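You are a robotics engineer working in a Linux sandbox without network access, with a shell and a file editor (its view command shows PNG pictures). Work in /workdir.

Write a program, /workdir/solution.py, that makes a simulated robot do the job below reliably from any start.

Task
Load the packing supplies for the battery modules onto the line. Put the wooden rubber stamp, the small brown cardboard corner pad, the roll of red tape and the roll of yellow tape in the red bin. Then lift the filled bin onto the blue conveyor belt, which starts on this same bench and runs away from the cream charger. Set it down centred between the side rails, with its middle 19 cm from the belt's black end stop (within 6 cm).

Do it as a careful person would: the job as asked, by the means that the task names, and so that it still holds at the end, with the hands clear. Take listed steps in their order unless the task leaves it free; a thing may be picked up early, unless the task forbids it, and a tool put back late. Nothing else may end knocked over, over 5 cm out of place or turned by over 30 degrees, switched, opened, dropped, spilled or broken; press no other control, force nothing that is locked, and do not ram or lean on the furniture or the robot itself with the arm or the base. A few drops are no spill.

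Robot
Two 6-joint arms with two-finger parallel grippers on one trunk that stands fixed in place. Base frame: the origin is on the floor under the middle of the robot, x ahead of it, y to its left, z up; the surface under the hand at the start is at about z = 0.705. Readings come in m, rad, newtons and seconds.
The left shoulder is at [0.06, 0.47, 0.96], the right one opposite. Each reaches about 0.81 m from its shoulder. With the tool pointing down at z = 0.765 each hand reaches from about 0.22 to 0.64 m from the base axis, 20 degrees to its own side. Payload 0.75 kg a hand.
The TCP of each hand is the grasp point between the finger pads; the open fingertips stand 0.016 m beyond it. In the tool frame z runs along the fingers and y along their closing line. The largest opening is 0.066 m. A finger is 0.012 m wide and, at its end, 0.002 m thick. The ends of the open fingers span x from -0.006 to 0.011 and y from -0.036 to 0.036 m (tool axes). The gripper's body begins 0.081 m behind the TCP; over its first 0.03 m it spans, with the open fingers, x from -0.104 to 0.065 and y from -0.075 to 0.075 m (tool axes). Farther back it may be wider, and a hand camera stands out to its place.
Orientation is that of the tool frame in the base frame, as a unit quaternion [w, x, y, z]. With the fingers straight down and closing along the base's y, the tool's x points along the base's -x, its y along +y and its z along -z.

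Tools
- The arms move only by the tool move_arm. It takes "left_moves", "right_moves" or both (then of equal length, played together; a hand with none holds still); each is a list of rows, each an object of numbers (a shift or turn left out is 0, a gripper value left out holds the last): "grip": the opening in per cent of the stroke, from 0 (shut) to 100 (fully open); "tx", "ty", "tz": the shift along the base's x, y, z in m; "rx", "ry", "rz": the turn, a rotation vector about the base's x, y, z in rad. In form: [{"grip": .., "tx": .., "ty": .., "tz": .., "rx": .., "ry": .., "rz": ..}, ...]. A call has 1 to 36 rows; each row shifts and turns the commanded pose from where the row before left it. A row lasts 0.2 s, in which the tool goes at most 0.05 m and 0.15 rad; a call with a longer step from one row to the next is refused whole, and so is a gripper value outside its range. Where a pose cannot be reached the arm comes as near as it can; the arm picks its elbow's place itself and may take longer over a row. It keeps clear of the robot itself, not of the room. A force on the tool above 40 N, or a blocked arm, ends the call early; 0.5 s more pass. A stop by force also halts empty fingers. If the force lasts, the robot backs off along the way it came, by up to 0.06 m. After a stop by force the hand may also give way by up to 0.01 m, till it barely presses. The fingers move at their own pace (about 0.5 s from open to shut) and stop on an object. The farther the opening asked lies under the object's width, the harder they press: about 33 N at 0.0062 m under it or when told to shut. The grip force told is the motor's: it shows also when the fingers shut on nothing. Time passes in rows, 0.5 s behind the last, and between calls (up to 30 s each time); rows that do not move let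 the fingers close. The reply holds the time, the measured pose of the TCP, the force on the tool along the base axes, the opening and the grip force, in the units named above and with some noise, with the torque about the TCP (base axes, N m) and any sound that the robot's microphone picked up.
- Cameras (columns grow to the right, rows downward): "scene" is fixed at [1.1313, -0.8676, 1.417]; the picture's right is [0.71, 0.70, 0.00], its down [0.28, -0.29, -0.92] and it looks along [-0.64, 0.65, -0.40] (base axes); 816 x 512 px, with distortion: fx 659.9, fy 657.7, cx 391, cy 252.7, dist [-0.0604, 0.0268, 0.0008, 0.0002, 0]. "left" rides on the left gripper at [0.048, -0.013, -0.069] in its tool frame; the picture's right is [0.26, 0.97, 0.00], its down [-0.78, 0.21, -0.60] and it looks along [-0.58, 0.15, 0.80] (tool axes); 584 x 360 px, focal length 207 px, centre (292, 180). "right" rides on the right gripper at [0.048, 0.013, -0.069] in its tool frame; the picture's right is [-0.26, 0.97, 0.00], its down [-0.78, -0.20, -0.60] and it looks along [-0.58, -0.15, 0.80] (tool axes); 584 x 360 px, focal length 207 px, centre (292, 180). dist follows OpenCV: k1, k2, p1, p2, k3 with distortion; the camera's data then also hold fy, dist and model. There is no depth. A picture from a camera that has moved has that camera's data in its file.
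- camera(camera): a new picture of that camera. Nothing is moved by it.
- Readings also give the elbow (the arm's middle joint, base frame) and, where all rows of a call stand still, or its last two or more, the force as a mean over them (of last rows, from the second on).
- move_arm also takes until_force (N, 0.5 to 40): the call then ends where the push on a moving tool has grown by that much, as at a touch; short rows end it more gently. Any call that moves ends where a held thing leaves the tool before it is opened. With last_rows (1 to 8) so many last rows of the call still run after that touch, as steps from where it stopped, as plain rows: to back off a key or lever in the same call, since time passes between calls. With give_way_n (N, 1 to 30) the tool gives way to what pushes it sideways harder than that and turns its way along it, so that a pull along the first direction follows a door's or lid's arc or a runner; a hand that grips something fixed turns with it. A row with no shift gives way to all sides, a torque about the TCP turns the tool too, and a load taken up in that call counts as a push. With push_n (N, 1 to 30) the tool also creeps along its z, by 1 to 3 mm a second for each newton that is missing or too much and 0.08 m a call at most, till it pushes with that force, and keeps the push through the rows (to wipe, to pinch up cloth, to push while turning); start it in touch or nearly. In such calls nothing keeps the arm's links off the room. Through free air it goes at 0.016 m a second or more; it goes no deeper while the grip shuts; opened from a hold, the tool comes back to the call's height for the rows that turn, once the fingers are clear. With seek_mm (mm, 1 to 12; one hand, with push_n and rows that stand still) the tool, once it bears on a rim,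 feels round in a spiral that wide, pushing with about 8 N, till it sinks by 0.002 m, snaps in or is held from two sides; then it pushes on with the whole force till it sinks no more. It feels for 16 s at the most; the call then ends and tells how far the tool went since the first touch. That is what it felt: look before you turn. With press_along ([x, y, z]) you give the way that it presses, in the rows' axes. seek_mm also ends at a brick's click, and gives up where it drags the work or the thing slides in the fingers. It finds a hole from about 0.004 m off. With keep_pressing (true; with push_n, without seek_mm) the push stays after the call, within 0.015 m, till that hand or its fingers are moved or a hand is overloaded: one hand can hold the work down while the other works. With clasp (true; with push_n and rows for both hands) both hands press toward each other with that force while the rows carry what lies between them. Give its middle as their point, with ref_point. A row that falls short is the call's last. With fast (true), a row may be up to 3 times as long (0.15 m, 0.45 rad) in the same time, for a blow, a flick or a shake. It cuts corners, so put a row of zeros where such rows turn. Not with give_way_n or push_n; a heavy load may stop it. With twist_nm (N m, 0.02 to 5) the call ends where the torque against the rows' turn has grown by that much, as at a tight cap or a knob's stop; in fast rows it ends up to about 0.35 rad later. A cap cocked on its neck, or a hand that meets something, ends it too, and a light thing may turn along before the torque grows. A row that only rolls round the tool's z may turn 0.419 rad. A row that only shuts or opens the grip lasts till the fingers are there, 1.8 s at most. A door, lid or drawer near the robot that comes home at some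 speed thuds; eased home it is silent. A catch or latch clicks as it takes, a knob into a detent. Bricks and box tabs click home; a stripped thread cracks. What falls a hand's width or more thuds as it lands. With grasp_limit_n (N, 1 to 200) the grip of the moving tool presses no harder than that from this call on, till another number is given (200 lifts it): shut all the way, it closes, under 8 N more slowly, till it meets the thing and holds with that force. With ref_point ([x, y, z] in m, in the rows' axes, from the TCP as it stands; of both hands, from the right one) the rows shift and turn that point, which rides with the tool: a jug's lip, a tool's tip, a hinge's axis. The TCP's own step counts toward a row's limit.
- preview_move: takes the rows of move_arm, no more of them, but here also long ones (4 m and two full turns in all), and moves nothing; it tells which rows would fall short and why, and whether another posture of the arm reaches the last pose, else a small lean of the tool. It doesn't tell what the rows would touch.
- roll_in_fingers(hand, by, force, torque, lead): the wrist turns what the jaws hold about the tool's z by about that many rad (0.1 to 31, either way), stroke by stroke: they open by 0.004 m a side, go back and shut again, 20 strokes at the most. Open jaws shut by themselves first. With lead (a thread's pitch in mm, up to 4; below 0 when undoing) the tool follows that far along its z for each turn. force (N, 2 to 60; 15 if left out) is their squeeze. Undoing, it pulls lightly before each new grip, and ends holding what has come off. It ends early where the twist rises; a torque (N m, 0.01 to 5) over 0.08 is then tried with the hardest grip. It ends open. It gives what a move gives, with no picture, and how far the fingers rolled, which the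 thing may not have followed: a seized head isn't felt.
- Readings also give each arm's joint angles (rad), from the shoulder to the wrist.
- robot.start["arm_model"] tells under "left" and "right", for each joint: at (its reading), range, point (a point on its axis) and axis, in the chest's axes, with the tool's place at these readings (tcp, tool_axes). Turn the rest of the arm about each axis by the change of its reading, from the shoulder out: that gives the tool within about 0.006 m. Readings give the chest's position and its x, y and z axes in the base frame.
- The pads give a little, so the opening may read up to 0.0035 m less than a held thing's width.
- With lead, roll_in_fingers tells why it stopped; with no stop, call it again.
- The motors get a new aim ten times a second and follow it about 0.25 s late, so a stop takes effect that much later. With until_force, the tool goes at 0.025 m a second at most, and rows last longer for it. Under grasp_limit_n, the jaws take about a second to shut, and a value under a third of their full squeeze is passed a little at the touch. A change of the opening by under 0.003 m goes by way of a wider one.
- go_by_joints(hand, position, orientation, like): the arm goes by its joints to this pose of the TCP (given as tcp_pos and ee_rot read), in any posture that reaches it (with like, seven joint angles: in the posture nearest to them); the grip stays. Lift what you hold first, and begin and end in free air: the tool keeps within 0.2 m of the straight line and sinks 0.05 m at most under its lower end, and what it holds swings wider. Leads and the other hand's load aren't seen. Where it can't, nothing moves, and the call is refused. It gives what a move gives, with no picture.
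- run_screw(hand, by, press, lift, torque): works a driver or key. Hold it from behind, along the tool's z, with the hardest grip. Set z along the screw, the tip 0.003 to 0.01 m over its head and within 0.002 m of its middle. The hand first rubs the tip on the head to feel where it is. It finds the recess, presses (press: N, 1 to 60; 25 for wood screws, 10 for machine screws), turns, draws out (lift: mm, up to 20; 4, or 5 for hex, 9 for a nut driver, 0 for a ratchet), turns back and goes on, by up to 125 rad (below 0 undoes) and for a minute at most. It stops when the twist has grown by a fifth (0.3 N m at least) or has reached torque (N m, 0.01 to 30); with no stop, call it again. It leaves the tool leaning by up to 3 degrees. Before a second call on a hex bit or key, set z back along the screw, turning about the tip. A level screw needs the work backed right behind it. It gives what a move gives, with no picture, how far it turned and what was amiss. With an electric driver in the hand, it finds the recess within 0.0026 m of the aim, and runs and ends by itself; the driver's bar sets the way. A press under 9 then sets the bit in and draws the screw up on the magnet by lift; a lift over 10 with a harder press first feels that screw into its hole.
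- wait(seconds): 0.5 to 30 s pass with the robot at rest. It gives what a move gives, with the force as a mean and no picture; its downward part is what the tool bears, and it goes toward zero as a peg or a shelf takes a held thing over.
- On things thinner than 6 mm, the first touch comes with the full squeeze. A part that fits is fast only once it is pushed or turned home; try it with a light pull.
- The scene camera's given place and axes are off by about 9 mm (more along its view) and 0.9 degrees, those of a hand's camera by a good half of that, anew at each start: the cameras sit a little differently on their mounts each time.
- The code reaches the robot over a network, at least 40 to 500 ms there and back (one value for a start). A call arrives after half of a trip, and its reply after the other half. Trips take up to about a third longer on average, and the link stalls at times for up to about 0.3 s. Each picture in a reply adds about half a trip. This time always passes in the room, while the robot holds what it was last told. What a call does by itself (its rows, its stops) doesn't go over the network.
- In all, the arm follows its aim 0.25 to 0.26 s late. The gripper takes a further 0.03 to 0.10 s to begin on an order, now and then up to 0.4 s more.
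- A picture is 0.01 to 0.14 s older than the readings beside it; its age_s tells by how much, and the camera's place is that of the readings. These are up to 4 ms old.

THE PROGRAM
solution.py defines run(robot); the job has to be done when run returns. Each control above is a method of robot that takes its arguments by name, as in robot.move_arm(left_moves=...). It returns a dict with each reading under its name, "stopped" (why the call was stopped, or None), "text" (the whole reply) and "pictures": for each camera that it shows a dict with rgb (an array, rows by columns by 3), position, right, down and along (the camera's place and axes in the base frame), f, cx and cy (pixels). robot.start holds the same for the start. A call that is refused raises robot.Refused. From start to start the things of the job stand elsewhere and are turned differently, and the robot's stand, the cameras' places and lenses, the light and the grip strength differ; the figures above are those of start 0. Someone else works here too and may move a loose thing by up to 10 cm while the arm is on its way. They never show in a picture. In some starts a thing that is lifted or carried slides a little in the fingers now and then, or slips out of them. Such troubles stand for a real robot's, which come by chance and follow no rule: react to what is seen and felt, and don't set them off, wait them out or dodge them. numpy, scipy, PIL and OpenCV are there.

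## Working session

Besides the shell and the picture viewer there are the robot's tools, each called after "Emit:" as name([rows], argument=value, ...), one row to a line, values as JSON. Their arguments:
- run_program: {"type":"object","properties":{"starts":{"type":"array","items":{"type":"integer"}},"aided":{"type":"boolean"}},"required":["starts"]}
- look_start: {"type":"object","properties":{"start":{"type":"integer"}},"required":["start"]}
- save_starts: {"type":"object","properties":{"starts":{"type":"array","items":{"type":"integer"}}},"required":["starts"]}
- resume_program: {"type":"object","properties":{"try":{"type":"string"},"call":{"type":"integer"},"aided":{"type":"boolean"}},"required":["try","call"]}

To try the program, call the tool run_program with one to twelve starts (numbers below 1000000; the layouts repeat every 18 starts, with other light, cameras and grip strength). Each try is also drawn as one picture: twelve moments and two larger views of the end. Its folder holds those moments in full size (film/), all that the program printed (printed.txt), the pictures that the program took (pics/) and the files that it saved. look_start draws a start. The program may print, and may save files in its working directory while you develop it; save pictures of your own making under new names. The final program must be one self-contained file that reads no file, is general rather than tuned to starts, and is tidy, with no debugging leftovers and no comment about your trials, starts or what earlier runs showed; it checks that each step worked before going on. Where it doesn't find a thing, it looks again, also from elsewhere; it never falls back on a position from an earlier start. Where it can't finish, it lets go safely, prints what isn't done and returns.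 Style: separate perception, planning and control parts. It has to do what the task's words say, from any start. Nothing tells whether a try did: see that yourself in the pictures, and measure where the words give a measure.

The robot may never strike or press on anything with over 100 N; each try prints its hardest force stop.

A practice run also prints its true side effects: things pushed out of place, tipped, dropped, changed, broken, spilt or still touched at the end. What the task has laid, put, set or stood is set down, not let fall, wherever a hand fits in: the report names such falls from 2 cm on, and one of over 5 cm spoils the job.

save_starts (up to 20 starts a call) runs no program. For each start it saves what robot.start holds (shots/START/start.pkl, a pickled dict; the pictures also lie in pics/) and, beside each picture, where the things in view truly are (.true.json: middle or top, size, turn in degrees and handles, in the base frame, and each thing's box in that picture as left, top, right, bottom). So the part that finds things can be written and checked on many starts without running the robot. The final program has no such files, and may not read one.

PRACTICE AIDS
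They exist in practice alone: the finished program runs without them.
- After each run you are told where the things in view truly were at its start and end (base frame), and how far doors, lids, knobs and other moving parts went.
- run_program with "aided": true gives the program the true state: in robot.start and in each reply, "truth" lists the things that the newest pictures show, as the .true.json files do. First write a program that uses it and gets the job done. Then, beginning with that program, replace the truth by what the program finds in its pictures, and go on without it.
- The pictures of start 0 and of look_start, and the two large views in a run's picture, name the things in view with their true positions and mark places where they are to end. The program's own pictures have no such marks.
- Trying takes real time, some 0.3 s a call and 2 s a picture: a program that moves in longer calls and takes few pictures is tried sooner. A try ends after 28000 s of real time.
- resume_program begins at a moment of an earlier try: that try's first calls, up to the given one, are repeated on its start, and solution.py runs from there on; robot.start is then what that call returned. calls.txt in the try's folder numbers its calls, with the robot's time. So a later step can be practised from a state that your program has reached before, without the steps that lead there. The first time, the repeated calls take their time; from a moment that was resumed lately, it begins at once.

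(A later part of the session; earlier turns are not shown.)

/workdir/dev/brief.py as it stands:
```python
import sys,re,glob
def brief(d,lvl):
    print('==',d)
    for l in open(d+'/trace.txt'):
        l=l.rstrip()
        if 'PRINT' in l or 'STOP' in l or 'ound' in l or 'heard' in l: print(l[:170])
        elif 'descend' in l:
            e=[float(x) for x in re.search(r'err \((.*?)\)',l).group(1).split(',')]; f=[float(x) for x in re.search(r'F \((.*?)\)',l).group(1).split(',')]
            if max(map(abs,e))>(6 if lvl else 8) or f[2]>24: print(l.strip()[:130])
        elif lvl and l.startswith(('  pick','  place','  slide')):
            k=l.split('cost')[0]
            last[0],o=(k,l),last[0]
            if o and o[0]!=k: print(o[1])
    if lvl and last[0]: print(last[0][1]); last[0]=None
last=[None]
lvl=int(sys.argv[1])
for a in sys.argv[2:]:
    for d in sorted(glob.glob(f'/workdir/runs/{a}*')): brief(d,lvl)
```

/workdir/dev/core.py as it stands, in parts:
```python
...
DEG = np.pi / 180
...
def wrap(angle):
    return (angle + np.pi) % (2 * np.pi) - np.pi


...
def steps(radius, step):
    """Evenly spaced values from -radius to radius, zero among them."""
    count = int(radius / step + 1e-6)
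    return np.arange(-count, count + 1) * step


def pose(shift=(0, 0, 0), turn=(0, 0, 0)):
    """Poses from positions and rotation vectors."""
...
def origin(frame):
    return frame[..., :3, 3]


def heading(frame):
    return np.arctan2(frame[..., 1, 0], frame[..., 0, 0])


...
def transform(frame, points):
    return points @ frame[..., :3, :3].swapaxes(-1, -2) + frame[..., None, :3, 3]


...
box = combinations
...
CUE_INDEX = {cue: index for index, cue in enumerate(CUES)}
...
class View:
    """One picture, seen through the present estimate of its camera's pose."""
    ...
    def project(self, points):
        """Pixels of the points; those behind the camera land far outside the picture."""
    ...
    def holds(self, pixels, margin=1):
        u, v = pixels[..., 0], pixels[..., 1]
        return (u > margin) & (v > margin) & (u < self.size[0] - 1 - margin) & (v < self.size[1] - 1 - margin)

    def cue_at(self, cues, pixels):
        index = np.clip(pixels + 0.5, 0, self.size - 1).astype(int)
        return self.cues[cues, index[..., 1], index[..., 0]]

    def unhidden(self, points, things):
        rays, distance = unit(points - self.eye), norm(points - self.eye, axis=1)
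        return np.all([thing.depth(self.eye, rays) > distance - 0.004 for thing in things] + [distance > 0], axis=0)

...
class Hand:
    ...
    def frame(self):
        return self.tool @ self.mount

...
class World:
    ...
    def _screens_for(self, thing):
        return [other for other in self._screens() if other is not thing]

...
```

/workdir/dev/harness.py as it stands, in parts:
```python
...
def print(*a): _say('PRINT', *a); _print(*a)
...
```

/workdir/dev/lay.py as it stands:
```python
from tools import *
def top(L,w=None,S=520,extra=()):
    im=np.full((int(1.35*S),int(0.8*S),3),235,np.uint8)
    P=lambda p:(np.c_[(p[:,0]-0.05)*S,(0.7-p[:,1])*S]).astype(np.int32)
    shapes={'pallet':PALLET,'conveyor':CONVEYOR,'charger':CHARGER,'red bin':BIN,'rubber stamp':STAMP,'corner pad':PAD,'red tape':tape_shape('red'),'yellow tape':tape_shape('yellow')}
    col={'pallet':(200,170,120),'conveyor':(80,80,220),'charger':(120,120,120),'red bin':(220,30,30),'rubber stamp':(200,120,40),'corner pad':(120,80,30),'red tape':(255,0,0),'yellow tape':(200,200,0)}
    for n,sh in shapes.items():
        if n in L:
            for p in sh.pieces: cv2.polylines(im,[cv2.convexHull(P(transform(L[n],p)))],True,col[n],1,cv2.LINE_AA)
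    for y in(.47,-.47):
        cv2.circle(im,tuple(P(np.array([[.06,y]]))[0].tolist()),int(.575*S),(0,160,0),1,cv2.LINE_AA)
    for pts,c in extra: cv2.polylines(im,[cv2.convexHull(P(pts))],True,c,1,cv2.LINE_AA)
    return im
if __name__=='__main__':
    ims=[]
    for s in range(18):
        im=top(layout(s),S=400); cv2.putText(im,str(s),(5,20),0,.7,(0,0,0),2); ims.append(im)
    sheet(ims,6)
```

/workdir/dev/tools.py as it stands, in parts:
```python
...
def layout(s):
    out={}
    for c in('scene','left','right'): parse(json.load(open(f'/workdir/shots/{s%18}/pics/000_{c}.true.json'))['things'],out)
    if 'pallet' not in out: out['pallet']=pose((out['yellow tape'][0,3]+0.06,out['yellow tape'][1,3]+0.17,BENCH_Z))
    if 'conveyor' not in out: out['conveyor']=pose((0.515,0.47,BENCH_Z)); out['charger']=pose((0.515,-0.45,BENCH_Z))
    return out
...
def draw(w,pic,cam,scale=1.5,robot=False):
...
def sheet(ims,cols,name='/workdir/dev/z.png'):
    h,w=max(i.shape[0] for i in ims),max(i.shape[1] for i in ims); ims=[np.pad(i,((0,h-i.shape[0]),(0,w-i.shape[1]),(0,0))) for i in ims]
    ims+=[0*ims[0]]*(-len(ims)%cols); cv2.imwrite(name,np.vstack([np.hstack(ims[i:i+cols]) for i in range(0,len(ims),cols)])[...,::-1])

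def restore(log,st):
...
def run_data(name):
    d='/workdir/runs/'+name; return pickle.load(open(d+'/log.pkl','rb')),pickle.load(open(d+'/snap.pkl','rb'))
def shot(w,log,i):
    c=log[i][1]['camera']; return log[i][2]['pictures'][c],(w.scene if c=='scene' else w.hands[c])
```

View /workdir/dev/z.png

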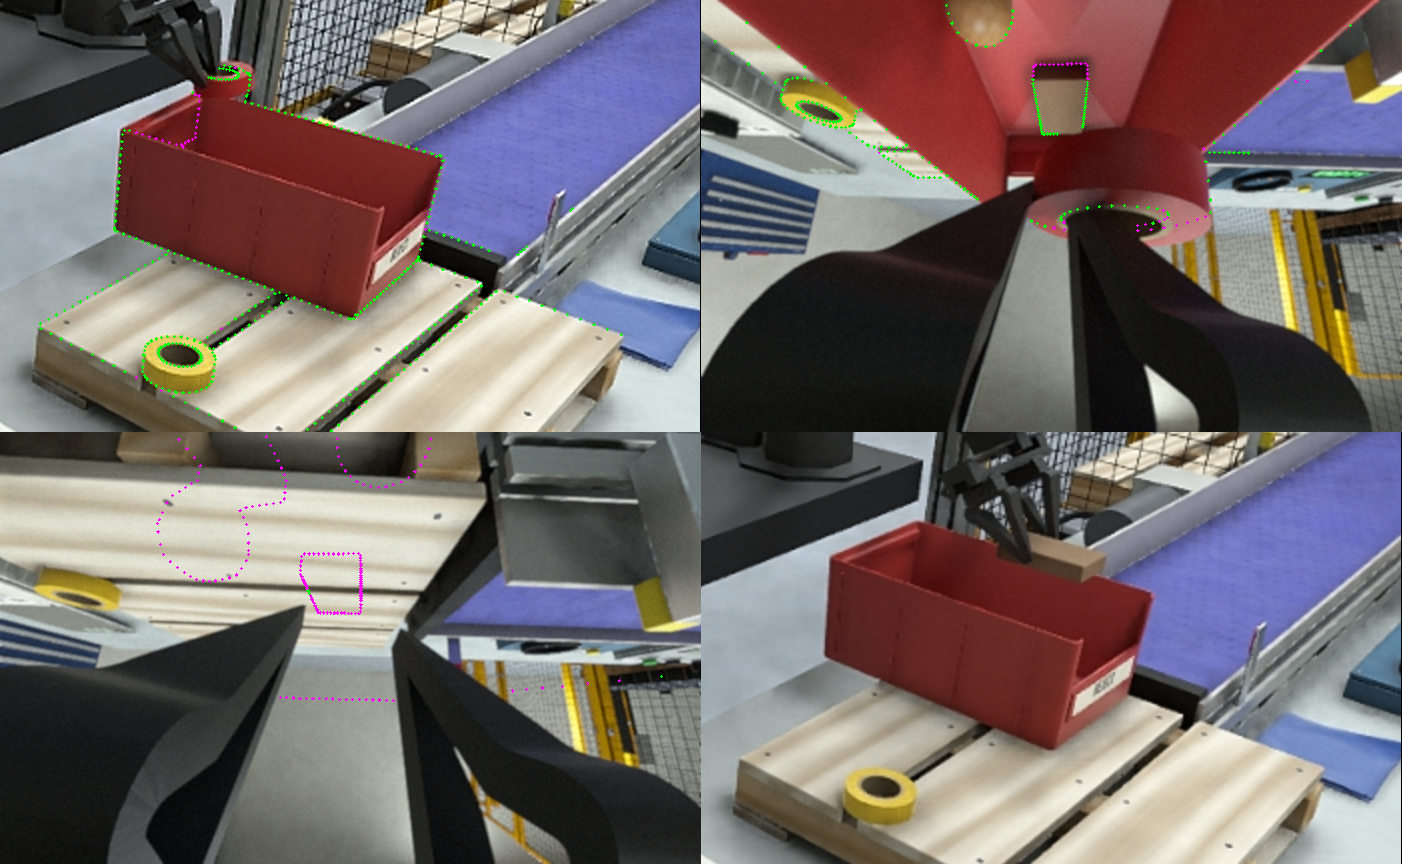

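```bash
cd /workdir/dev; export OMP_NUM_THREADS=1; python - <<'E'
from tools import *
log,S=run_data('016_start33')
for i in sorted(S)[:14]: print(i,log[i][1].get('camera'),origin(S[i]['things']['red bin'][1]),'%.0f'%(heading(S[i]['things']['red bin'][1])/DEG))
for s in range(18):
    L=layout(s); print(s,'pallet',origin(L['pallet'])[:2],'bin',origin(L['red bin'])[:2],'%.0f'%(heading(L['red bin'])/DEG))
E
head -30 ../runs/016_start33/trace.txt | cut -c1-150; cat t11.py; for s in 25 26 27 28 29 30 31 32; do ls ../runs/016_start$s/snap.pkl; done
```

```text
16 scene [0.59  0.024 0.769] -89
19 left [0.591 0.02  0.77 ] -89
21 left [0.591 0.02  0.77 ] -89
26 scene [0.586 0.021 0.776] -89
28 scene [0.565 0.071 0.799] -90
30 scene [0.535 0.144 0.798] -90
31 left [0.535 0.146 0.798] -90
33 scene [0.537 0.145 0.792] -91
39 scene [0.536 0.146 0.769] -91
40 left [0.537 0.141 0.77 ] -91
44 right [0.537 0.143 0.77 ] -91
46 right [0.537 0.143 0.77 ] -91
53 scene [0.538 0.144 0.77 ] -91
54 right [0.536 0.145 0.77 ] -90
0 pallet [0.482 0.04 ] bin [0.427 0.098] -131
1 pallet [0.573 0.04 ] bin [0.496 0.073] -70
2 pallet [0.521 0.04 ] bin [0.439 0.115] 99
3 pallet [0.519 0.04 ] bin [0.441 0.116] -72
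4 pallet [0.513 0.04 ] bin [0.544 0.097] -20
5 pallet [0.556 0.04 ] bin [0.503 0.068] -107
6 pallet [0.526 0.04 ] bin [0.441 0.099] 105
7 pallet [0.491 0.04 ] bin [0.413 0.076] -118
8 pallet [0.526 0.09 ] bin [0.467 0.116] -96
9 pallet [0.49 0.04] bin [0.4  0.08] -180
10 pallet [0.521 0.04 ] bin [0.438 0.067] 108
11 pallet [0.576 0.04 ] bin [0.577 0.053] -66
12 pallet [0.531 0.04 ] bin [0.493 0.121] -73
13 pallet [0.576 0.09 ] bin [0.519 0.152] -54
14 pallet [0.449 0.04 ] bin [0.399 0.042] -85
15 pallet [0.666 0.04 ] bin [0.588 0.029] 92
16 pallet [0.559 0.04 ] bin [0.473 0.11 ] -156
17 pallet [0.559 0.04 ] bin [0.482 0.098] 170
   [1] travel left (0.36,0.16,1.05,-20,0,0) err (2.8,-0.3,6.9) (-1.3,-0.4,0.0) F (15,-16,8)
   [3] travel left (0.5,0.38,1.03,-90,0,0) err (-0.2,2.6,3.5) (0.3,-0.2,-0.1) F (17,-3,8)
   [5] travel left (0.38,0.44,1.03,0,0,0) err (-0.0,-1.1,-2.9) (-0.5,0.1,0.4) F (6,-2,7)
   [7] travel right (0.33,-0.2,1.03,6.36e-15,0,0) err (0.4,-0.4,8.1) (-0.7,-0.9,0.2) F (1,0,7)
   [9] travel right (0.42,-0.2,1,90,0,0) err (-0.8,-1.5,-1.7) (0.0,-0.4,0.2) F (1,2,5)
   [11] travel right (0.42,-0.36,0.98,90,0,0) err (2.2,2.9,-1.6) (0.1,-0.0,0.1) F (1,2,6)
   [13] travel right (0.34,-0.42,0.98,-1.59e-15,0,0) err (0.1,-0.7,-0.7) (0.0,0.4,-0.2) F (14,4,2)
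   [15] travel right (0.23,-0.51,1,-60,0,0) err (-2.3,-1.1,1.2) (-0.2,-0.0,-0.0) F (11,-2,4)
   [16] look scene : bin pal con? cha sta pad red yel
   [16] look left : bin pal con red
   [16] look left : bin pal con red
   [16] look left : bin pal con cha red
   [16] look left : bin con
   [16] look right : cha red
   [16] look right : bin pal cha sta pad red yel
   [16] look right : bin pal con sta pad red yel
   [16] look right : bin cha sta pad red yel
   [16] look right : cha red
   [16] look left : bin pal con cha red
   [16] look left : bin pal con red
   [16] look left : bin pal con cha red
   [16] look left : bin con
   [16] look right : cha red
   [16] look right : bin pal cha sta pad red yel
   [16] look right : bin pal con sta pad red yel
   [16] look right : bin cha sta pad red yel
   [16] look right : cha red
   [16] look scene : bin pal con cha sta pad red yel
  plan_bin_grip 1s ('left', '8.2')
   [17] travel left (0.569,0.104,0.979,0.424,-9.21,-26.6) err (0.8,-2.7,3.9) (0.1,-0.7,-0.1) F (-14,12,-4)
from tools import *
import core, copy
def binshape(x0,x1,y0,y1,xi=0.078,yi=0.133,front=0.063,H=0.12):
    side=lambda s: np.vstack([rectangle((s*xi,s*x0),(-y0,y0),0),rectangle((s*xi,s*x1),(-y0,y1),H)])
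    return Shape(body=[side(-1),side(1),np.vstack([rectangle((-x0,x0),(yi,y0),0),rectangle((-x1,x1),(yi,y1),H)]),box((-x0,x0),(-y0,-yi),(0,front)),box((-x0,x0),(-y0,y0),(0,0.004))],cue='red',step=0.008,probes=BIN.probes,handle=BIN.handle)
V={'old':BIN,'taper':binshape(.083,.085,.137,.139),'wide':binshape(.085,.085,.138,.14),'tap2':binshape(.081,.085,.136,.14)}
def survey(log):
    st=log[0][2]; w=World(st); shots=[]; pics={s:[st['pictures'][s]] for s in w.hands}; rd=st; seen=set()
    for i,(n,k,r) in enumerate(log[1:],1):
        if n=='move_arm': rd=r
        else:
            c=k['camera']
            if c=='scene': break
            if c not in seen: shots.append((st,pics[c][0],w.hands[c])); seen.add(c)
            pics[c].append(r['pictures'][c]); shots.append((rd,r['pictures'][c],w.hands[c]))
    for s,h in w.hands.items(): h.calibrate(pics[s])
    ov=rd,r['pictures']['scene'],w.scene
    for order in([ov,*shots],[*shots,ov]):
        w.doubt()
        for a,b,c in order: w.read(a); w.digest(b,c)
    return w,i
def rel(w,L):
    e=twist_between(w.pallet.frame@inv(L['pallet'])@L['red bin'],w.bin.frame); R=L['red bin'][:3,:3]
    return np.r_[R.T@e[3:]*1e3,e[2]/DEG]
if __name__=='__main__':
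  out={k:[] for k in V}
  for run,s in((7,0),(7,5),(8,2),(8,3),(8,8),(8,9)):
    log=pickle.load(open(f'/workdir/runs/{run:03d}_start{s}/log.pkl','rb')); L=layout(s)
    for name,sh in V.items():
        core.BIN=sh; w,i=survey(log); row=[rel(w,L)]
        for n,k,r in log[i+1:]:
            if n=='move_arm': w.read(r)
            elif len(row)<3: c=k['camera']; w.digest(r['pictures'][c],w.hands[c],w.bin); row.append(rel(w,L))
            else: break
        print(s,name,*[np.round(x,1) for x in row],flush=True); out[name].append(row)
  for k,v in out.items(): print(k,np.sqrt((np.array(v)**2).mean(0)).round(1).tolist())
../runs/016_start25/snap.pkl
../runs/016_start26/snap.pkl
../runs/016_start27/snap.pkl
../runs/016_start28/snap.pkl
../runs/016_start29/snap.pkl
../runs/016_start30/snap.pkl
../runs/016_start31/snap.pkl
../runs/016_start32/snap.pkl
```

```bash
cd /workdir/dev; export OMP_NUM_THREADS=1; cat t4.py; python brief.py 1 010_start15; cat > t19.py <<'E'
from tools import *
import glob,os,re
P=box(steps(0.05,0.0125),[0.137],[0.025,0.035,0.045,0.075,0.085,0.095,0.105])
FL=pose(turn=np.pi*Z)
def misses(w,v,F):
    p=transform(F,P); q=v.project(p); ok=v.holds(q,3)&v.unhidden(p,w._screens_for(w.bin))
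    return int((ok&(v.cue_at(CUE_INDEX['red'],q)<0.4)).sum())
for d in sorted(map(os.path.dirname,glob.glob('/workdir/runs/01[136]_*/snap.pkl'))):
    name=os.path.basename(d); log,S=run_data(name); s=int(name.split('start')[1]); L=layout(s); ks=sorted(S)
    e=wrap(heading(S[ks[0]]['things']['red bin'][1])-heading(L['red bin']))/DEG; out=[]
    for i in ks:
        if log[i][0]!='camera' or S[i]['things']['red bin'][2]: continue
        w=restore(log,S[i]); pic,cam=shot(w,log,i); v=View(pic,cam)
        a,b=misses(w,v,w.bin.frame),misses(w,v,w.bin.frame@FL)
        if a or b: out.append('%s%d/%d'%('' if cam is w.scene else cam.side[0],a,b))
    print(name,'err %.0f'%e,' '.join(out),flush=True)
E
python t19.py
```

```text
from tools import *
from lay import top
def tw(s):
    st=load(s); L=layout(s); w=World(st)
    for t in w.things: t.frame=L[t.name].copy(); t.missing=False
    return w
def desc(w,h,T,room,op,floor):
    p=posture(h,T); e=settings_of(h,T)
    return '(%.2f,%.2f) yaw%4.0f lean%3.0f tilt%3.0f d%.3f bend%3.0f roll%3.0f spin%4.0f gap%3.0f'%(*e[:2],*(e[3:]/DEG),p[0],*(np.array(p[1:])/DEG),1e3*room.clearance(T,gripper_shape(h.sign,op).skin,floor))
def sim(s,flip=False):
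    w=tw(s); w.bin.frame=w.bin.frame@level_pose((0,0,0),np.pi*flip); t0=time.time(); print('== layout',s)
    def carry():
        p=plan_bin_grip(w)
        if p.grip is None: print('  NO BIN PLAN'); return False
        g,fr,c=plan_carry(w,p.hand,p.grip[None],np.zeros(1)); room=Room(w,*w.riding_on(w.bin))
        gaps=room.clearance(fr,BIN.skin); k=abs(fr[:,2,3]-fr[:,2,3].max())<1e-6
        print('  bin %s %.1f'%(p.hand.side[0],p.cost),desc(w,p.hand,w.bin.frame@g,Room(w,w.bin),BIN.handle.opening,0),'| lift %.3f gap %.0f turn %.0f dmax %.3f'%(fr[:,2,3].max()-.771,gaps[k].min()*1e3,wrap(heading(fr[-1])-heading(fr[0]))/DEG,posture(p.hand,fr@g)[0].max()),origin(g).round(3).tolist())
        w.move(w.bin,fr[-1]); return True
    carry()
    for it in w.supplies:
        for leg in range(3):
            tr=Transfer(w,it); p=tr.pick()
            if not np.isfinite(p.cost) and it.shape is PAD:
                t1=time.time(); q=tr.slide(); print('  SLIDE',q.hand and q.hand.side,q.cost,q.shift,'%.0fs'%(time.time()-t1))
                if q.hand: it.frame=pose(q.shift)@it.frame; p=tr.pick()
            if not np.isfinite(p.cost): print('  NO PLAN',it.name); break
            room=Room(w,it); op=it.shape.handle.opening; a=desc(w,p.hand,it.frame@p.grip,room,op,it.frame[2,3])
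            p.hand.hold=inv(p.grip); F=tr.place(p.hand)[0]; it.frame=F
            print('  %-6s %s %4.1f'%(it.name[:6],p.hand.side[0],p.cost),a,'->',desc(w,p.hand,F@p.grip,room,op,F[2,3]),((origin(F)-origin(w.bin.frame))*1e3).round() if w.is_in_bin(it) else '')
            if w.is_in_bin(it): break
    im=top({t.name:t.frame for t in w.things},S=400)
    carry(); print('  %.0fs'%(time.time()-t0),flush=True); return im
if __name__=='__main__':
    for a in sys.argv[1:]: sim(int(a.rstrip('f')),a[-1]=='f')
== /workdir/runs/010_start15
  pick rubber stamp right cost 8.9 gap 40 (4,0,61)
  place rubber stamp right cost 7.9 gap 40 (0.498,-0.047,0.770)
  pick rubber stamp left cost 4.6 gap 11 (-2,-3,63)
  place rubber stamp left cost 2.4 gap 10 (0.463,0.113,0.774)
  pick corner pad left cost inf gap -54 (-35,-2,26)
  slide corner pad right cost 24.8 [-0.22  0.01  0.  ]
  pick corner pad right cost 12.5 gap 11 (7,-1,24)
  slide corner pad right cost 15.6 [-0.02  0.    0.  ]
  pick corner pad right cost 12.1 gap 11 (7,-1,24)
  place corner pad right cost 10.3 gap 13 (0.498,-0.028,0.770)
  pick corner pad left cost 6.8 gap 10 (12,-5,26)
  slide corner pad right cost 10.0 [-0.02  0.    0.  ]
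  pick corner pad left cost 6.4 gap 10 (12,-5,26)
  place corner pad left cost 1.8 gap 8 (0.594,0.135,0.774)
  pick red tape right cost 13.8 gap 15 (25,8,18)
[148] descend right (0.473,-0.0165,0.787,-89.9,-0.0441,29.6) err (2.8,2.4,6.6) (0.8,-0.8,-0.4) F (0,-3,11)
  place red tape right cost 12.8 gap 13 (0.498,-0.008,0.770)
  pick red tape left cost 7.8 gap 7 (23,13,23)
  place red tape left cost 3.0 gap 11 (0.453,0.186,0.776)
  pick yellow tape right cost 13.6 gap 13 (10,-22,21)
  place yellow tape right cost 11.9 gap 13 (0.498,-0.048,0.770)
  pick yellow tape left cost 10.2 gap 12 (20,8,24)
[216] descend left (0.537,0.104,0.797,-122,15.5,-29.5) err (1.5,-1.5,7.8) (-0.7,-0.2,0.4) F (8,-3,17)
  place yellow tape left cost 7.5 gap 13 (0.520,0.113,0.774)
011_start10 err 1 0/18 l0/20 l0/20 0/18 0/18 0/18 0/18 l0/16 r0/1 0/18
013_start18 err 1 0/35 0/35 0/21 0/13 0/14 0/13 0/13 l0/7 0/13 0/13 0/13 l0/24 0/14 0/15 r0/12 0/14 0/14 0/14 r1/0
013_start22 err 1 0/13 0/5 22/1 0/28 2/26 0/28 0/23 0/28 0/30 0/33 l0/35 l0/9 0/33 0/32 r1/8 0/33 r0/7 0/33 0/33 l0/29 r0/12 0/33 l0/32 l0/1 l0/29 0/33 l0/33
016_start25 err 0 0/31 0/4 0/2 0/18 0/19 0/34 0/36 l0/2 l0/16 0/36 r0/8 0/22 0/36 0/29 l0/20 l0/22 0/36 0/32 l0/31 l0/9 0/17 0/36 0/34 0/31 0/29 0/26 0/3 0/10 l0/1 0/12
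016_start26 err 0 0/36 0/27 0/34 0/33 0/32 0/28 l0/9 l0/15 0/35 0/16 0/35 0/34 l0/21 l0/19 0/36 0/20 l0/14 l0/5 0/32 0/33 0/25 0/19 0/1 0/20 0/24 0/22 0/23 l0/15 0/24
016_start27 err -0 0/32 0/31 0/36 0/36 0/10 0/17 0/23 l0/4 l0/15 0/26 r0/3 0/26 0/12 r0/1 0/26 l0/24 l0/24 0/9 r0/1 0/25 l0/19 l0/3 0/28 0/24 0/21 0/20 0/18 0/20 0/21 0/21 0/20
016_start28 err 1 0/18 l0/15 l0/12 0/18 0/18 l0/4 0/18 0/18 l0/12 0/18 0/18 r0/6 0/18 l0/23 l0/22 0/20 r7/9 0/19 0/20 r6/8 0/19 l0/2 l1/0 l0/15 l0/12 0/27 0/18 0/23 0/16 0/20 0/20 l0/4 0/25 0/26 l0/16 0/25
016_start29 err -0 0/30 0/31 0/30 0/30 1/29 0/28 0/27 0/30 0/30 0/25 l0/3 0/30 0/34 r0/12 0/30 l6/0 0/17 0/30 l0/19 l0/18 0/26 0/30 l0/27 0/33 0/28 0/18 0/20 0/18 0/18 0/18 0/18 0/18 l0/14 0/18
016_start30 err 1 0/36 0/26 0/12 0/12 0/34 0/35 l0/1 l0/16 0/35 r0/15 0/28 l3/0 0/35 0/35 l0/24 l0/23 0/35 0/35 l0/34 l0/11 0/7 0/35 0/35 0/26 0/25 0/17 0/17 0/17 0/25 0/26
016_start31 err -1 0/20 0/24 0/2 0/14 0/17 0/17 0/18 l0/4 l0/20 0/4 r0/5 0/20 l1/0 1/0 0/20 l0/20 l0/20 0/21 l0/26 l0/6 0/25 0/1 0/19 0/30 0/39 0/33 0/32 0/32 0/33 l0/13 0/33
016_start32 err 1 0/35 0/35 0/33 0/33 0/33 0/33 l0/15 0/33 r0/10 0/27 l0/7 0/34 0/33 l0/20 l0/17 0/29 l0/14 l0/11 0/35 0/16 0/10 0/18 0/18 0/18 0/18 0/18 l0/11 0/18
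016_start33 err 179 24/0 l35/0 l12/0 24/0 23/0 20/0 l4/0 18/0 24/0 l9/0 23/0 r24/0 24/0 23/1 24/0 l4/0 l35/0 23/0 24/5 r2/0 15/0 r35/0 26/7 r0/8 23/0 l63/17
```

```bash
cd /workdir/dev; export OMP_NUM_THREADS=1; cat > t20.py <<'E'
from tools import *
P=box(steps(0.05,0.0125),[0.137],[0.025,0.035,0.045,0.075,0.085,0.095,0.105])
FL=pose(turn=np.pi*Z)
def misses(w,v,F):
    p=transform(F,P); q=v.project(p); ok=v.holds(q,3)&v.unhidden(p,w._screens_for(w.bin))
    return int((ok&(v.cue_at(CUE_INDEX['red'],q)<0.4)).sum())
ims=[]
for name,lim in(('013_start22',15),('016_start29',5),('016_start33',60)):
    log,S=run_data(name)
    for i in sorted(S):
        if log[i][0]!='camera' or S[i]['things']['red bin'][2]: continue
        w=restore(log,S[i]); pic,cam=shot(w,log,i); v=View(pic,cam)
        a,b=misses(w,v,w.bin.frame),misses(w,v,w.bin.frame@FL)
        if a>lim: print(name,i,a,b,[h.held and h.held.name for h in w.hands.values()]); ims.append(draw(w,pic,cam,scale=1.6)[150:600,500:1200] if cam is w.scene else draw(w,pic,cam,scale=1.2))
sheet(ims,2)
E
python t20.py; python t4.py 15 15f 1 1f 11 11f 13 13f 2>&1 | cut -c1-215
```

```text
013_start22 30 22 1 ['red bin', None]
016_start29 136 6 0 ['corner pad', None]
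016_start33 261 63 17 [None, None]
== layout 15
  bin l 6.8 (0.57,0.11) yaw   2 lean -5 tilt-21 d0.562 bend 58 roll 12 spin  46 gap 40 | lift 0.025 gap 21 turn -2 dmax 0.566 [0.08, 0.02, 0.085]
  rubber r  8.6 (0.52,-0.13) yaw  15 lean  0 tilt-20 d0.509 bend 46 roll 11 spin -31 gap 40 -> (0.50,-0.04) yaw  30 lean  0 tilt-20 d0.554 bend 53 roll  7 spin -19 gap 40 
  rubber l  4.9 (0.50,-0.04) yaw -60 lean  0 tilt-40 d0.551 bend 30 roll 17 spin -25 gap 10 -> (0.46,0.12) yaw-120 lean  0 tilt-40 d0.523 bend 71 roll 43 spin-110 gap 13 [-72. -36.   4.]
  SLIDE right 23.612832124609355 [-0.2  0.   0. ] 1s
  corner r 11.9 (0.48,-0.23) yaw -27 lean  8 tilt  0 d0.460 bend 39 roll  7 spin -50 gap 11 -> (0.50,-0.09) yaw -45 lean  8 tilt -0 d0.555 bend 62 roll  1 spin -86 gap 15 
  corner l  6.9 (0.48,-0.07) yaw -45 lean -0 tilt-40 d0.556 bend 26 roll 12 spin  17 gap 15 -> (0.58,0.15) yaw  -0 lean  0 tilt-40 d0.505 bend 32 roll 49 spin  76 gap  4 [72. -0.  4.]
  red ta r 10.5 (0.39,-0.27) yaw  36 lean  0 tilt 20 d0.457 bend 63 roll  2 spin   3 gap 15 -> (0.50,-0.05) yaw 195 lean  0 tilt 20 d0.551 bend 51 roll 14 spin 140 gap 15 
  red ta l  6.6 (0.47,-0.03) yaw -75 lean  8 tilt-20 d0.573 bend 52 roll  2 spin -28 gap 10 -> (0.48,0.19) yaw  90 lean  8 tilt-20 d0.570 bend 91 roll 11 spin 128 gap 13 [-72.  36.   4.]
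  yellow r 17.0 (0.62,-0.15) yaw  30 lean  0 tilt-30 d0.541 bend 34 roll  0 spin   1 gap 15 -> (0.51,-0.06) yaw  45 lean  0 tilt-30 d0.512 bend 28 roll  4 spin   6 gap 15 
  yellow l 13.0 (0.52,-0.03) yaw -60 lean 16 tilt-30 d0.567 bend 38 roll 14 spin  -6 gap 10 -> (0.55,0.12) yaw-105 lean 16 tilt-30 d0.532 bend 46 roll 37 spin-104 gap 10 [  0. -36.   4.]
Traceback (most recent call last):
  File "/workdir/dev/t4.py", line 34, in <module>
    for a in sys.argv[1:]: sim(int(a.rstrip('f')),a[-1]=='f')
                           ~~~^^^^^^^^^^^^^^^^^^^^^^^^^^^^^^^
  File "/workdir/dev/t4.py", line 31, in sim
    im=top({t.name:t.frame for t in w.things},S=400)
  File "/workdir/dev/lay.py", line 5, in top
    shapes={'pallet':PALLET,'conveyor':CONVEYOR,'charger':CHARGER,'red bin':BIN,'rubber stamp':STAMP,'corner pad':PAD,'red tape':tape_shape('red'),'yellow tape':tape_shape('yellow')}
                                                                                                                                 ^^^^^^^^^^
NameError: name 'tape_shape' is not defined. Did you mean: 'tape_shapes'?
```

View /workdir/dev/z.png

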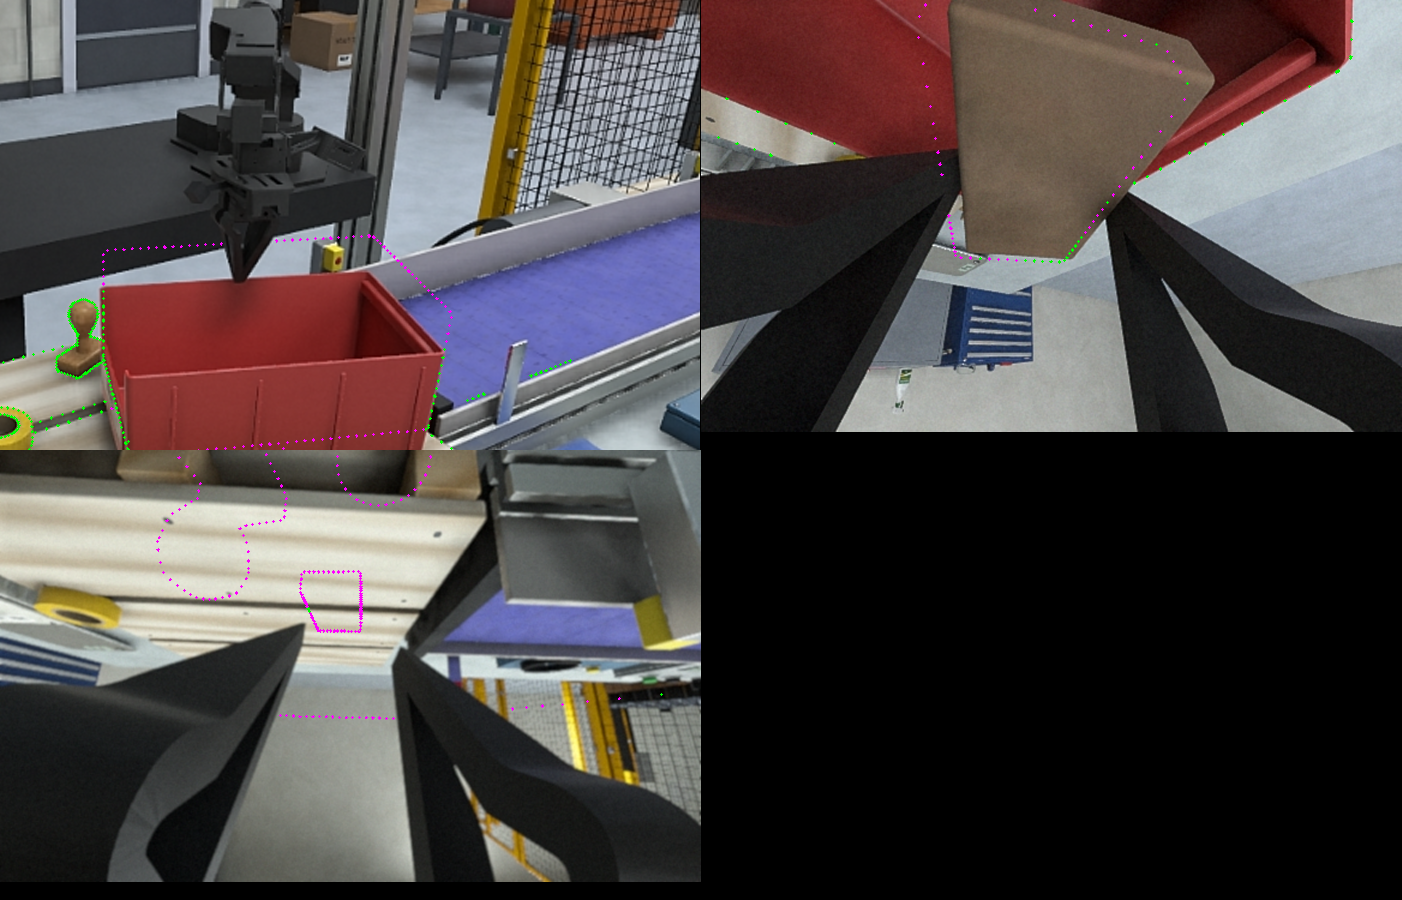

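```bash
cd /workdir/dev; export OMP_NUM_THREADS=1; sed -i 's/tape_shape(\(.[a-z]*.\))/tape_shapes(\1)[0]/g' lay.py; python brief.py 1 016_start2 016_start30 016_start31 016_start32 | cut -c1-140; grep -n -B14 -A22 "STOP" ../runs/016_start29/trace.txt | cut -c1-170 | head -70
```

```text
== /workdir/runs/016_start25
  pick rubber stamp left cost 2.9 gap 40 (-0,-4,63)
  place rubber stamp left cost 1.4 gap 11 (0.338,0.114,0.774)
  pick corner pad right cost 10.2 gap 3 (-20,0,22)
  slide corner pad right cost 9.3 [-0.08 -0.02  0.  ]
  pick corner pad right cost 5.3 gap 12 (-12,0,23)
  slide corner pad right cost 8.1 [-0.02  0.    0.  ]
  pick corner pad right cost 4.9 gap 12 (-12,0,23)
  place corner pad right cost 4.5 gap 12 (0.325,-0.042,0.770)
  pick corner pad left cost 1.4 gap 12 (-1,0,23)
  slide corner pad right cost 4.6 [-0.02  0.    0.  ]
  pick corner pad left cost 0.9 gap 12 (-1,0,23)
  place corner pad left cost 0.9 gap 10 (0.482,0.141,0.775)
  pick red tape right cost 4.0 gap 15 (17,-19,20)
  place red tape right cost 4.0 gap 15 (0.325,-0.002,0.771)
  pick red tape left cost 1.0 gap 13 (-11,-22,21)
  place red tape left cost 1.0 gap 14 (0.348,0.188,0.775)
  pick yellow tape right cost 7.3 gap 15 (-15,20,21)
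  place yellow tape right cost 7.4 gap 15 (0.325,-0.082,0.771)
  pick yellow tape left cost 5.2 gap 15 (-24,0,22)
  place yellow tape left cost 1.9 gap 12 (0.421,0.117,0.775)
== /workdir/runs/016_start26
[36] descend left (0.455,0.287,0.849,0.00696,-4.65,5.73) err (1.8,-0.6,6.6) (-0.1,-0.8,0.2) F (6,-0,22)
  pick rubber stamp left cost 2.3 gap 40 (-0,-4,62)
  place rubber stamp left cost 1.3 gap 12 (0.367,0.166,0.773)
  pick corner pad right cost 13.9 gap 0 (12,-5,26)
  slide corner pad right cost 12.8 [-0.18 -0.02  0.  ]
  pick corner pad right cost 6.6 gap 10 (-5,-1,25)
  slide corner pad right cost 8.5 [-0.02 -0.01  0.  ]
  pick corner pad right cost 5.9 gap 10 (-5,-1,25)
  place corner pad right cost 4.3 gap 13 (0.359,-0.010,0.770)
  pick corner pad left cost 1.6 gap 13 (1,-2,26)
  slide corner pad right cost 5.1 [-0.02  0.    0.  ]
  pick corner pad left cost 1.2 gap 13 (1,-2,26)
  place corner pad left cost 0.2 gap 14 (0.511,0.202,0.775)
  pick red tape right cost 4.1 gap 15 (-15,20,21)
  place red tape right cost 4.1 gap 13 (0.359,-0.031,0.770)
  pick red tape left cost 0.9 gap 16 (-24,-2,21)
  place red tape left cost 0.5 gap 14 (0.377,0.238,0.775)
  pick yellow tape right cost 4.4 gap 16 (-24,3,21)
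  place yellow tape right cost 4.3 gap 13 (0.359,-0.011,0.770)
PRINT Setback: the yellow tape has moved.
  pick yellow tape left cost 1.4 gap 13 (12,21,22)
  place yellow tape left cost 1.9 gap 12 (0.438,0.180,0.775)
== /workdir/runs/016_start27
  pick rubber stamp left cost 3.1 gap 40 (-3,-2,63)
  place rubber stamp left cost 1.4 gap 11 (0.336,0.117,0.774)
  pick corner pad right cost 7.0 gap 9 (29,-0,23)
  slide corner pad right cost 8.6 [-0.02  0.    0.  ]
  pick corner pad right cost 6.5 gap 9 (29,-0,23)
  place corner pad right cost 4.1 gap 13 (0.328,-0.026,0.770)
  pick corner pad left cost 1.4 gap 13 (1,0,23)
  slide corner pad right cost 4.8 [0.02 0.   0.  ]
  pick corner pad left cost 1.0 gap 13 (1,0,23)
  place corner pad left cost 0.9 gap 11 (0.470,0.151,0.774)
  pick red tape right cost 4.1 gap 15 (15,-20,21)
  place red tape right cost 4.0 gap 13 (0.344,-0.025,0.770)
PRINT Setback: the hand did not get into line with the red tape.
  pick red tape left cost 0.7 gap 16 (-23,-8,21)
  place red tape left cost 0.7 gap 14 (0.350,0.189,0.774)
  pick yellow tape right cost 7.7 gap 13 (-15,20,21)
  place yellow tape right cost 7.7 gap 13 (0.389,-0.065,0.769)
  pick yellow tape left cost 4.7 gap 16 (22,8,23)
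  place yellow tape left cost 3.5 gap 10 (0.408,0.119,0.774)
== /workdir/runs/016_start28
  pick rubber stamp left cost 4.0 gap 40 (-2,-3,63)
  place rubber stamp left cost 2.2 gap 12 (0.378,0.117,0.774)
  pick corner pad right cost 9.9 gap 3 (3,2,26)
  slide corner pad right cost 10.8 [-0.12  0.    0.  ]
[74] descend right (0.549,-0.228,0.73,17.9,-7.98,-0.0719) err (4.7,0.7,6.5) (0.5,-1.0,0.1) F (-3,-3,7)
  pick corner pad right cost 9.4 gap 3 (3,2,26)
  place corner pad right cost 3.8 gap 12 (0.357,-0.022,0.769)
  pick corner pad left cost 1.1 gap 14 (-1,0,23)
  slide corner pad right cost 4.8 [0.   0.02 0.  ]
  pick corner pad left cost 0.7 gap 13 (-1,0,23)
  place corner pad left cost 0.5 gap 14 (0.513,0.140,0.775)
  pick red tape right cost 4.3 gap 15 (15,-20,21)
  place red tape right cost 4.1 gap 13 (0.358,-0.023,0.770)
  pick red tape left cost 1.4 gap 13 (-23,-8,21)
  place red tape left cost 0.8 gap 12 (0.382,0.189,0.775)
  pick yellow tape right cost 6.8 gap 16 (15,-20,21)
  place yellow tape right cost 7.5 gap 13 (0.358,-0.023,0.769)
  pick yellow tape left cost 3.9 gap 13 (-26,-2,23)
  place yellow tape left cost 2.9 gap 7 (0.451,0.118,0.775)
== /workdir/runs/016_start29
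   [27] STOP time: 70.2 | left_tcp_pos: [0.5338, 0.1237, 0.8698] | left_ee_rot: [0.188, -0.214, 0.958, 0.02] | left_ft_force: [-7.9, 6.6, -0
PRINT Setback: the left arm was stopped in row 3 (left hand): the force on the tool passed its limit at 40 N (the readings are from after th
   [29] STOP time: 72.5 | left_tcp_pos: [0.5307, 0.129, 0.8576] | left_ee_rot: [0.19, -0.211, 0.958, 0.024] | left_ft_force: [-16.3, 14.1, -
PRINT Setback: the left arm was stopped in row 3 (left hand): the force on the tool passed its limit at 40 N (the readings are from after th
  pick rubber stamp right cost 5.3 gap 40 (3,2,60)
  place rubber stamp right cost 5.3 gap 40 (0.412,-0.060,0.768)
  pick rubber stamp left cost 2.1 gap 31 (-0,-4,62)
  place rubber stamp left cost 1.8 gap 15 (0.420,0.099,0.774)
  pick corner pad right cost 12.0 gap 2 (1,-5,26)
  slide corner pad right cost 12.3 [ 0.06 -0.04  0.  ]
PRINT Setback: the corner pad is not where it was.
  pick corner pad right cost 11.8 gap 1 (1,-5,26)
  pick corner pad left cost inf gap -24 (-35,-2,26)
  slide corner pad right cost 12.8 [ 0.12 -0.03  0.  ]
  pick corner pad right cost 8.7 gap 7 (14,-2,26)
  slide corner pad right cost 10.5 [ 0.02 -0.03  0.  ]
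  pick corner pad right cost 8.6 gap 6 (14,-2,26)
  place corner pad right cost 4.9 gap 14 (0.410,-0.041,0.769)
  pick corner pad left cost 2.2 gap 14 (1,2,26)
  slide corner pad right cost 5.7 [-0.02  0.01  0.  ]
  pick corner pad left cost 1.8 gap 14 (1,2,26)
  place corner pad left cost 0.6 gap 12 (0.554,0.132,0.774)
  pick red tape right cost 4.5 gap 15 (20,-15,21)
  place red tape right cost 4.4 gap 14 (0.410,-0.041,0.769)
  pick red tape left cost 1.5 gap 14 (-18,-17,22)
  place red tape left cost 1.2 gap 12 (0.421,0.181,0.774)
  pick yellow tape right cost 6.0 gap 14 (-15,-20,21)
  place yellow tape right cost 5.8 gap 14 (0.409,-0.022,0.769)
  pick yellow tape left cost 2.9 gap 14 (-25,5,23)
  place yellow tape left cost 1.7 gap 10 (0.493,0.109,0.774)
== /workdir/runs/016_start30
  pick rubber stamp left cost 3.0 gap 39 (-0,-4,63)
  place rubber stamp left cost 1.2 gap 12 (0.380,0.114,0.775)
  pick corner pad right cost 10.0 gap 2 (-14,0,23)
  slide corner pad right cost 11.8 [-0.18 -0.01  0.  ]
  pick corner pad right cost 10.4 gap 1 (-14,0,23)
  place corner pad right cost 4.2 gap 15 (0.373,-0.019,0.771)
  pick corner pad left cost 1.7 gap 12 (-1,2,26)
  slide corner pad right cost 5.0 [-0.02  0.    0.  ]
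  pick corner pad left cost 1.2 gap 12 (-1,2,26)
  place corner pad left cost 0.2 gap 14 (0.525,0.153,0.775)
  pick red tape right cost 4.2 gap 12 (20,-15,21)
  place red tape right cost 4.0 gap 15 (0.373,-0.018,0.771)
  pick red tape left cost 0.9 gap 15 (-16,-18,21)
  place red tape left cost 1.0 gap 13 (0.393,0.188,0.775)
  pick yellow tape right cost 4.9 gap 15 (15,-20,21)
  place yellow tape right cost 4.9 gap 15 (0.373,-0.018,0.771)
  pick yellow tape left cost 1.7 gap 15 (-23,-8,21)
  place yellow tape left cost 2.9 gap 7 (0.467,0.117,0.775)
== /workdir/runs/016_start31
  pick rubber stamp left cost 3.1 gap 40 (3,2,63)
  place rubber stamp left cost 1.2 gap 12 (0.407,0.166,0.775)
  pick corner pad right cost 6.0 gap 12 (16,-0,23)
  slide corner pad right cost 9.5 [-0.02 -0.02  0.  ]
  pick corner pad right cost 5.7 gap 12 (16,-0,23)
  place corner pad right cost 4.2 gap 14 (0.399,0.013,0.769)
  pick corner pad left cost 1.8 gap 14 (1,-2,26)
  slide corner pad right cost 5.2 [-0.02  0.    0.  ]
  pick corner pad left cost 1.4 gap 14 (1,-2,26)
  place corner pad left cost 0.5 gap 13 (0.555,0.192,0.774)
  pick red tape right cost 4.0 gap 15 (22,-11,21)
  place red tape right cost 4.0 gap 13 (0.398,-0.008,0.770)
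  pick red tape left cost 0.9 gap 16 (-23,-8,21)
  place red tape left cost 0.7 gap 13 (0.427,0.238,0.775)
  pick yellow tape right cost 5.2 gap 13 (8,-23,21)
  place yellow tape right cost 5.1 gap 13 (0.400,-0.008,0.770)
  pick yellow tape left cost 2.0 gap 13 (22,-6,23)
  place yellow tape left cost 0.7 gap 12 (0.479,0.175,0.775)
== /workdir/runs/016_start32
  pick rubber stamp left cost 2.9 gap 32 (-0,-4,63)
  place rubber stamp left cost 1.1 gap 13 (0.296,0.116,0.774)
  pick corner pad right cost 11.2 gap 1 (5,1,25)
  slide corner pad right cost 10.1 [-0.12  0.    0.  ]
  pick corner pad right cost 5.0 gap 12 (-12,0,23)
  slide corner pad right cost 7.8 [-0.02 -0.01  0.  ]
  pick corner pad right cost 5.3 gap 9 (-12,0,23)
  place corner pad right cost 4.2 gap 13 (0.284,-0.022,0.770)
  pick corner pad left cost 1.4 gap 13 (-3,0,23)
  slide corner pad right cost 4.6 [-0.02  0.    0.  ]
  pick corner pad left cost 1.0 gap 13 (-3,0,23)
  place corner pad left cost 0.9 gap 12 (0.433,0.150,0.775)
  pick red tape right cost 4.2 gap 15 (11,-22,20)
  place red tape right cost 4.1 gap 13 (0.285,-0.062,0.770)
  pick red tape left cost 1.1 gap 16 (-22,11,21)
  place red tape left cost 1.0 gap 13 (0.311,0.175,0.776)
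  pick yellow tape left cost 7.5 gap 16 (15,20,21)
  place yellow tape left cost 6.7 gap 4 (0.369,0.128,0.775)
28-   [16] look scene : bin pal con cha sta pad red yel
29-  plan_bin_grip 4s ('left', '7.5')
30-   [17] travel left (0.549,0.125,0.98,23.6,-8.5,-23.1) err (1.6,-0.0,0.8) (-0.0,0.4,0.3) F (-21,20,-7)
31-   [18] grip left 0.050 -> 0.0500 0 N
32-   [19] look left red bin: bin pal con
33-  plan_bin_grip 1s ('left', '7.0')
34-   [20] approach left (0.547,0.125,0.926,24.4,-5.06,-21) err (-0.9,0.2,-0.1) (-0.3,-0.2,0.1) F (3,-4,6)
35-   [21] look left red bin: bin pal con
36-   [22] approach left (0.544,0.126,0.913,24.4,-5.07,-21) err (0.8,-0.5,0.0) (0.2,-0.4,-0.1) F (1,-1,5)
37-   [23] approach left (0.544,0.126,0.856,24.4,-5.07,-21) err (0.2,-0.9,0.9) (0.2,-0.0,-0.2) F (3,-4,6)
38-   [23] descend left (0.544,0.126,0.856,24.4,-5.07,-21) err (0.2,-0.9,0.9) (0.2,-0.0,-0.2) F (3,-4,6)
39-   [24] grip left 0.000 -> 0.0029 33 N
40-   [26] look scene red bin: bin pal con cha sta pad red yel
41-      bin in hand tilt (2.2,0.2) z 0.773 grip (-80,0,88)
42:   [27] STOP time: 70.2 | left_tcp_pos: [0.5338, 0.1237, 0.8698] | left_ee_rot: [0.188, -0.214, 0.958, 0.02] | left_ft_force: [-7.9, 6.6, -0.9] | left_moment: [0.64, 0
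43-PRINT Setback: the left arm was stopped in row 3 (left hand): the force on the tool passed its limit at 40 N (the readings are from after the stop); the commanded pose
44-   [28] look scene red bin: bin pal con cha sta pad red yel
45-      bin in hand tilt (1.8,-0.7) z 0.780 grip (-80,2,88)
46:   [29] STOP time: 72.5 | left_tcp_pos: [0.5307, 0.129, 0.8576] | left_ee_rot: [0.19, -0.211, 0.958, 0.024] | left_ft_force: [-16.3, 14.1, -4.7] | left_moment: [0.04, 
47-PRINT Setback: the left arm was stopped in row 3 (left hand): the force on the tool passed its limit at 40 N (the readings are from after the stop); the commanded pose
48-   [30] look scene red bin: bin pal con cha sta pad red yel
49-      bin in hand tilt (1.8,0.1) z 0.768 grip (-80,2,88)
50-   [32] look scene red bin: bin pal cha sta pad red yel
51-      bin in hand tilt (-0.8,-1.3) z 0.798 grip (-80,-3,89)
52-   [34] look scene red bin: bin pal cha sta pad red yel
53-      bin in hand tilt (1.0,-0.1) z 0.797 grip (-80,-2,88)
54-   [35] look left : 
55-   [37] approach left (0.488,0.234,0.876,0.881,-4.96,-22.9) err (0.6,1.2,-1.3) (-0.1,-0.2,0.1) F (2,-0,2)
56-   [38] look scene red bin: bin pal cha sta pad red yel
57-      bin in hand tilt (-0.1,0.7) z 0.786 grip (-80,-1,89)
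58-   [39] approach left (0.489,0.235,0.873,0.549,-4.39,-22.9) err (-1.0,-0.6,0.5) (0.1,0.2,-0.2) F (-14,10,-3)
59-   [40] approach left (0.489,0.235,0.856,0.549,-4.39,-22.9) err (-0.4,-0.6,1.0) (-0.3,-0.3,0.3) F (3,-3,5)
60-   [40] descend left (0.489,0.235,0.856,0.549,-4.39,-22.9) err (-0.4,-0.6,1.0) (-0.3,-0.3,0.3) F (3,-3,5)
61-   [41] grip left 0.050 -> 0.0500 0 N
62-   [43] look scene red bin: bin pal cha sta pad red yel
63-   [44] look left red bin: bin con
64-  pick rubber stamp right cost 5.8 gap 40 (3,2,60)
65-  pick rubber stamp right cost 5.8 gap 40 (3,2,60)
66-   [45] travel left (0.38,0.44,1.03,1.59e-15,0,0) err (-0.3,0.3,0.8) (0.1,0.0,-0.4) F (15,-3,3)
67-   [46] travel right (0.42,-0.131,0.921,53,-0.0513,-0.00717) err (4.6,-0.8,-0.4) (-0.0,-0.3,0.7) F (3,2,6)
68-   [47] grip right 0.056 -> 0.0560 0 N
```

```bash
cd /workdir/dev; export OMP_NUM_THREADS=1; python - <<'E'
from tools import *
log,S=run_data('016_start29')
for i in range(22,33):
    n,k,r=log[i]; rows=k.get('left_moves',[])
    if not rows: continue
    R=np.array([[x.get(c,0) for c in ('tx','ty','tz','rx','ry','rz')] for x in rows])*1e3
    print(i,len(rows),r.get('left_tcp_pos'),r.get('left_ft_force'),r.get('left_moment'),r['left_joint angles'],r['time']); print(R[:5].round(1))
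E
```

```text
22 2 [0.5402, 0.1217, 0.9129] [1.3, -1.1, 5.0] [0.12, 0.28, 0.11] [0.733, 0.759, 0.0, 0.942, -0.34, 1.23, 1.265] 63.1
[[-2.9 -2.6 -6.2  2.5  0.9 -5.6]
 [-1.   0.  -6.2  2.5  0.9 -0.2]]
23 8 [0.5398, 0.1216, 0.8561] [3.0, -3.5, 5.8] [0.18, 0.3, 0.13] [0.733, 0.813, 0.0, 1.031, -0.356, 1.098, 1.312] 65.3
[[-0.1  0.  -7.1 -0.3  0.8 -0.2]
 [-0.1  0.  -7.1 -0.3  0.8 -0.2]
 [-0.1  0.  -7.1 -0.3  0.8 -0.2]
 [ 1.8  2.6 -7.1 -0.4  0.8  5.2]
 [-0.1  0.  -7.1 -0.4  0.8 -0.2]]
24 1 [0.5401, 0.1224, 0.8547] [-3.6, 2.0, 5.9] [0.28, 0.26, 0.18] [0.731, 0.815, 0.0, 1.033, -0.356, 1.098, 1.314] 66.5
[[0. 0. 0. 0. 0. 0.]]
25 3 [0.5375, 0.1242, 0.8616] [1.3, -2.0, -13.5] [0.1, -0.12, -0.11] [0.731, 0.813, 0.0, 1.009, -0.342, 1.147, 1.285] 67.8
[[  3.8  -4.2  36.9 -33.5 -34.   -3.7]
 [ -0.3   0.3   6.7  -0.    0.    0.2]
 [ -0.3   0.3   6.7  -0.    0.1   0.2]]
27 9 [0.5338, 0.1237, 0.8698] [-7.9, 6.6, -0.9] [0.64, 0.33, 0.12] [0.742, 0.796, 0.0, 1.016, -0.361, 1.164, 1.297] 70.2
[[ -6.9  -0.5  12.    7.4 -36.2  -0.2]
 [  0.5  -1.4  16.7  -5.1  -1.8  -3.5]
 [ -0.5   0.5  11.9  -0.1   0.1   0.4]
 [ -0.6   0.5  11.9  -0.1   0.1   0.5]
 [ -0.6   0.5  11.9  -0.1   0.1   0.5]]
29 7 [0.5307, 0.129, 0.8576] [-16.3, 14.1, -4.7] [0.04, -0.33, -0.05] [0.742, 0.791, 0.0, 1.072, -0.379, 1.122, 1.314] 72.5
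[[ -0.5  -2.8  37.8 -45.8 -70.4  -1.4]
 [ -4.2   4.4  -0.5   0.3   0.3  -0.4]
 [ -2.4   7.   -0.5   0.3   0.3   5. ]
 [ -4.2   9.6  -1.1   2.6   4.  -51. ]
 [ -3.5  10.1  -0.8   2.7  -0.2 -44.1]]
31 7 [0.5151, 0.1665, 0.888] [18.8, -16.5, -7.1] [0.52, 0.39, 0.14] [0.696, 0.562, 0.0, 1.388, -0.374, 0.935, 1.136] 75.7
[[ -0.1  -2.1  20.4 -16.6 -34.7  -0.4]
 [ -0.1  -2.1  20.4 -16.6 -34.7  -0.4]
 [  0.8  -1.5  15.3  -5.   -1.8  -3.1]
 [ -3.9  14.5  -6.    7.8   5.9 -42.3]
 [ -3.9  10.6  -0.8   2.7  -0.2 -44.3]]
```

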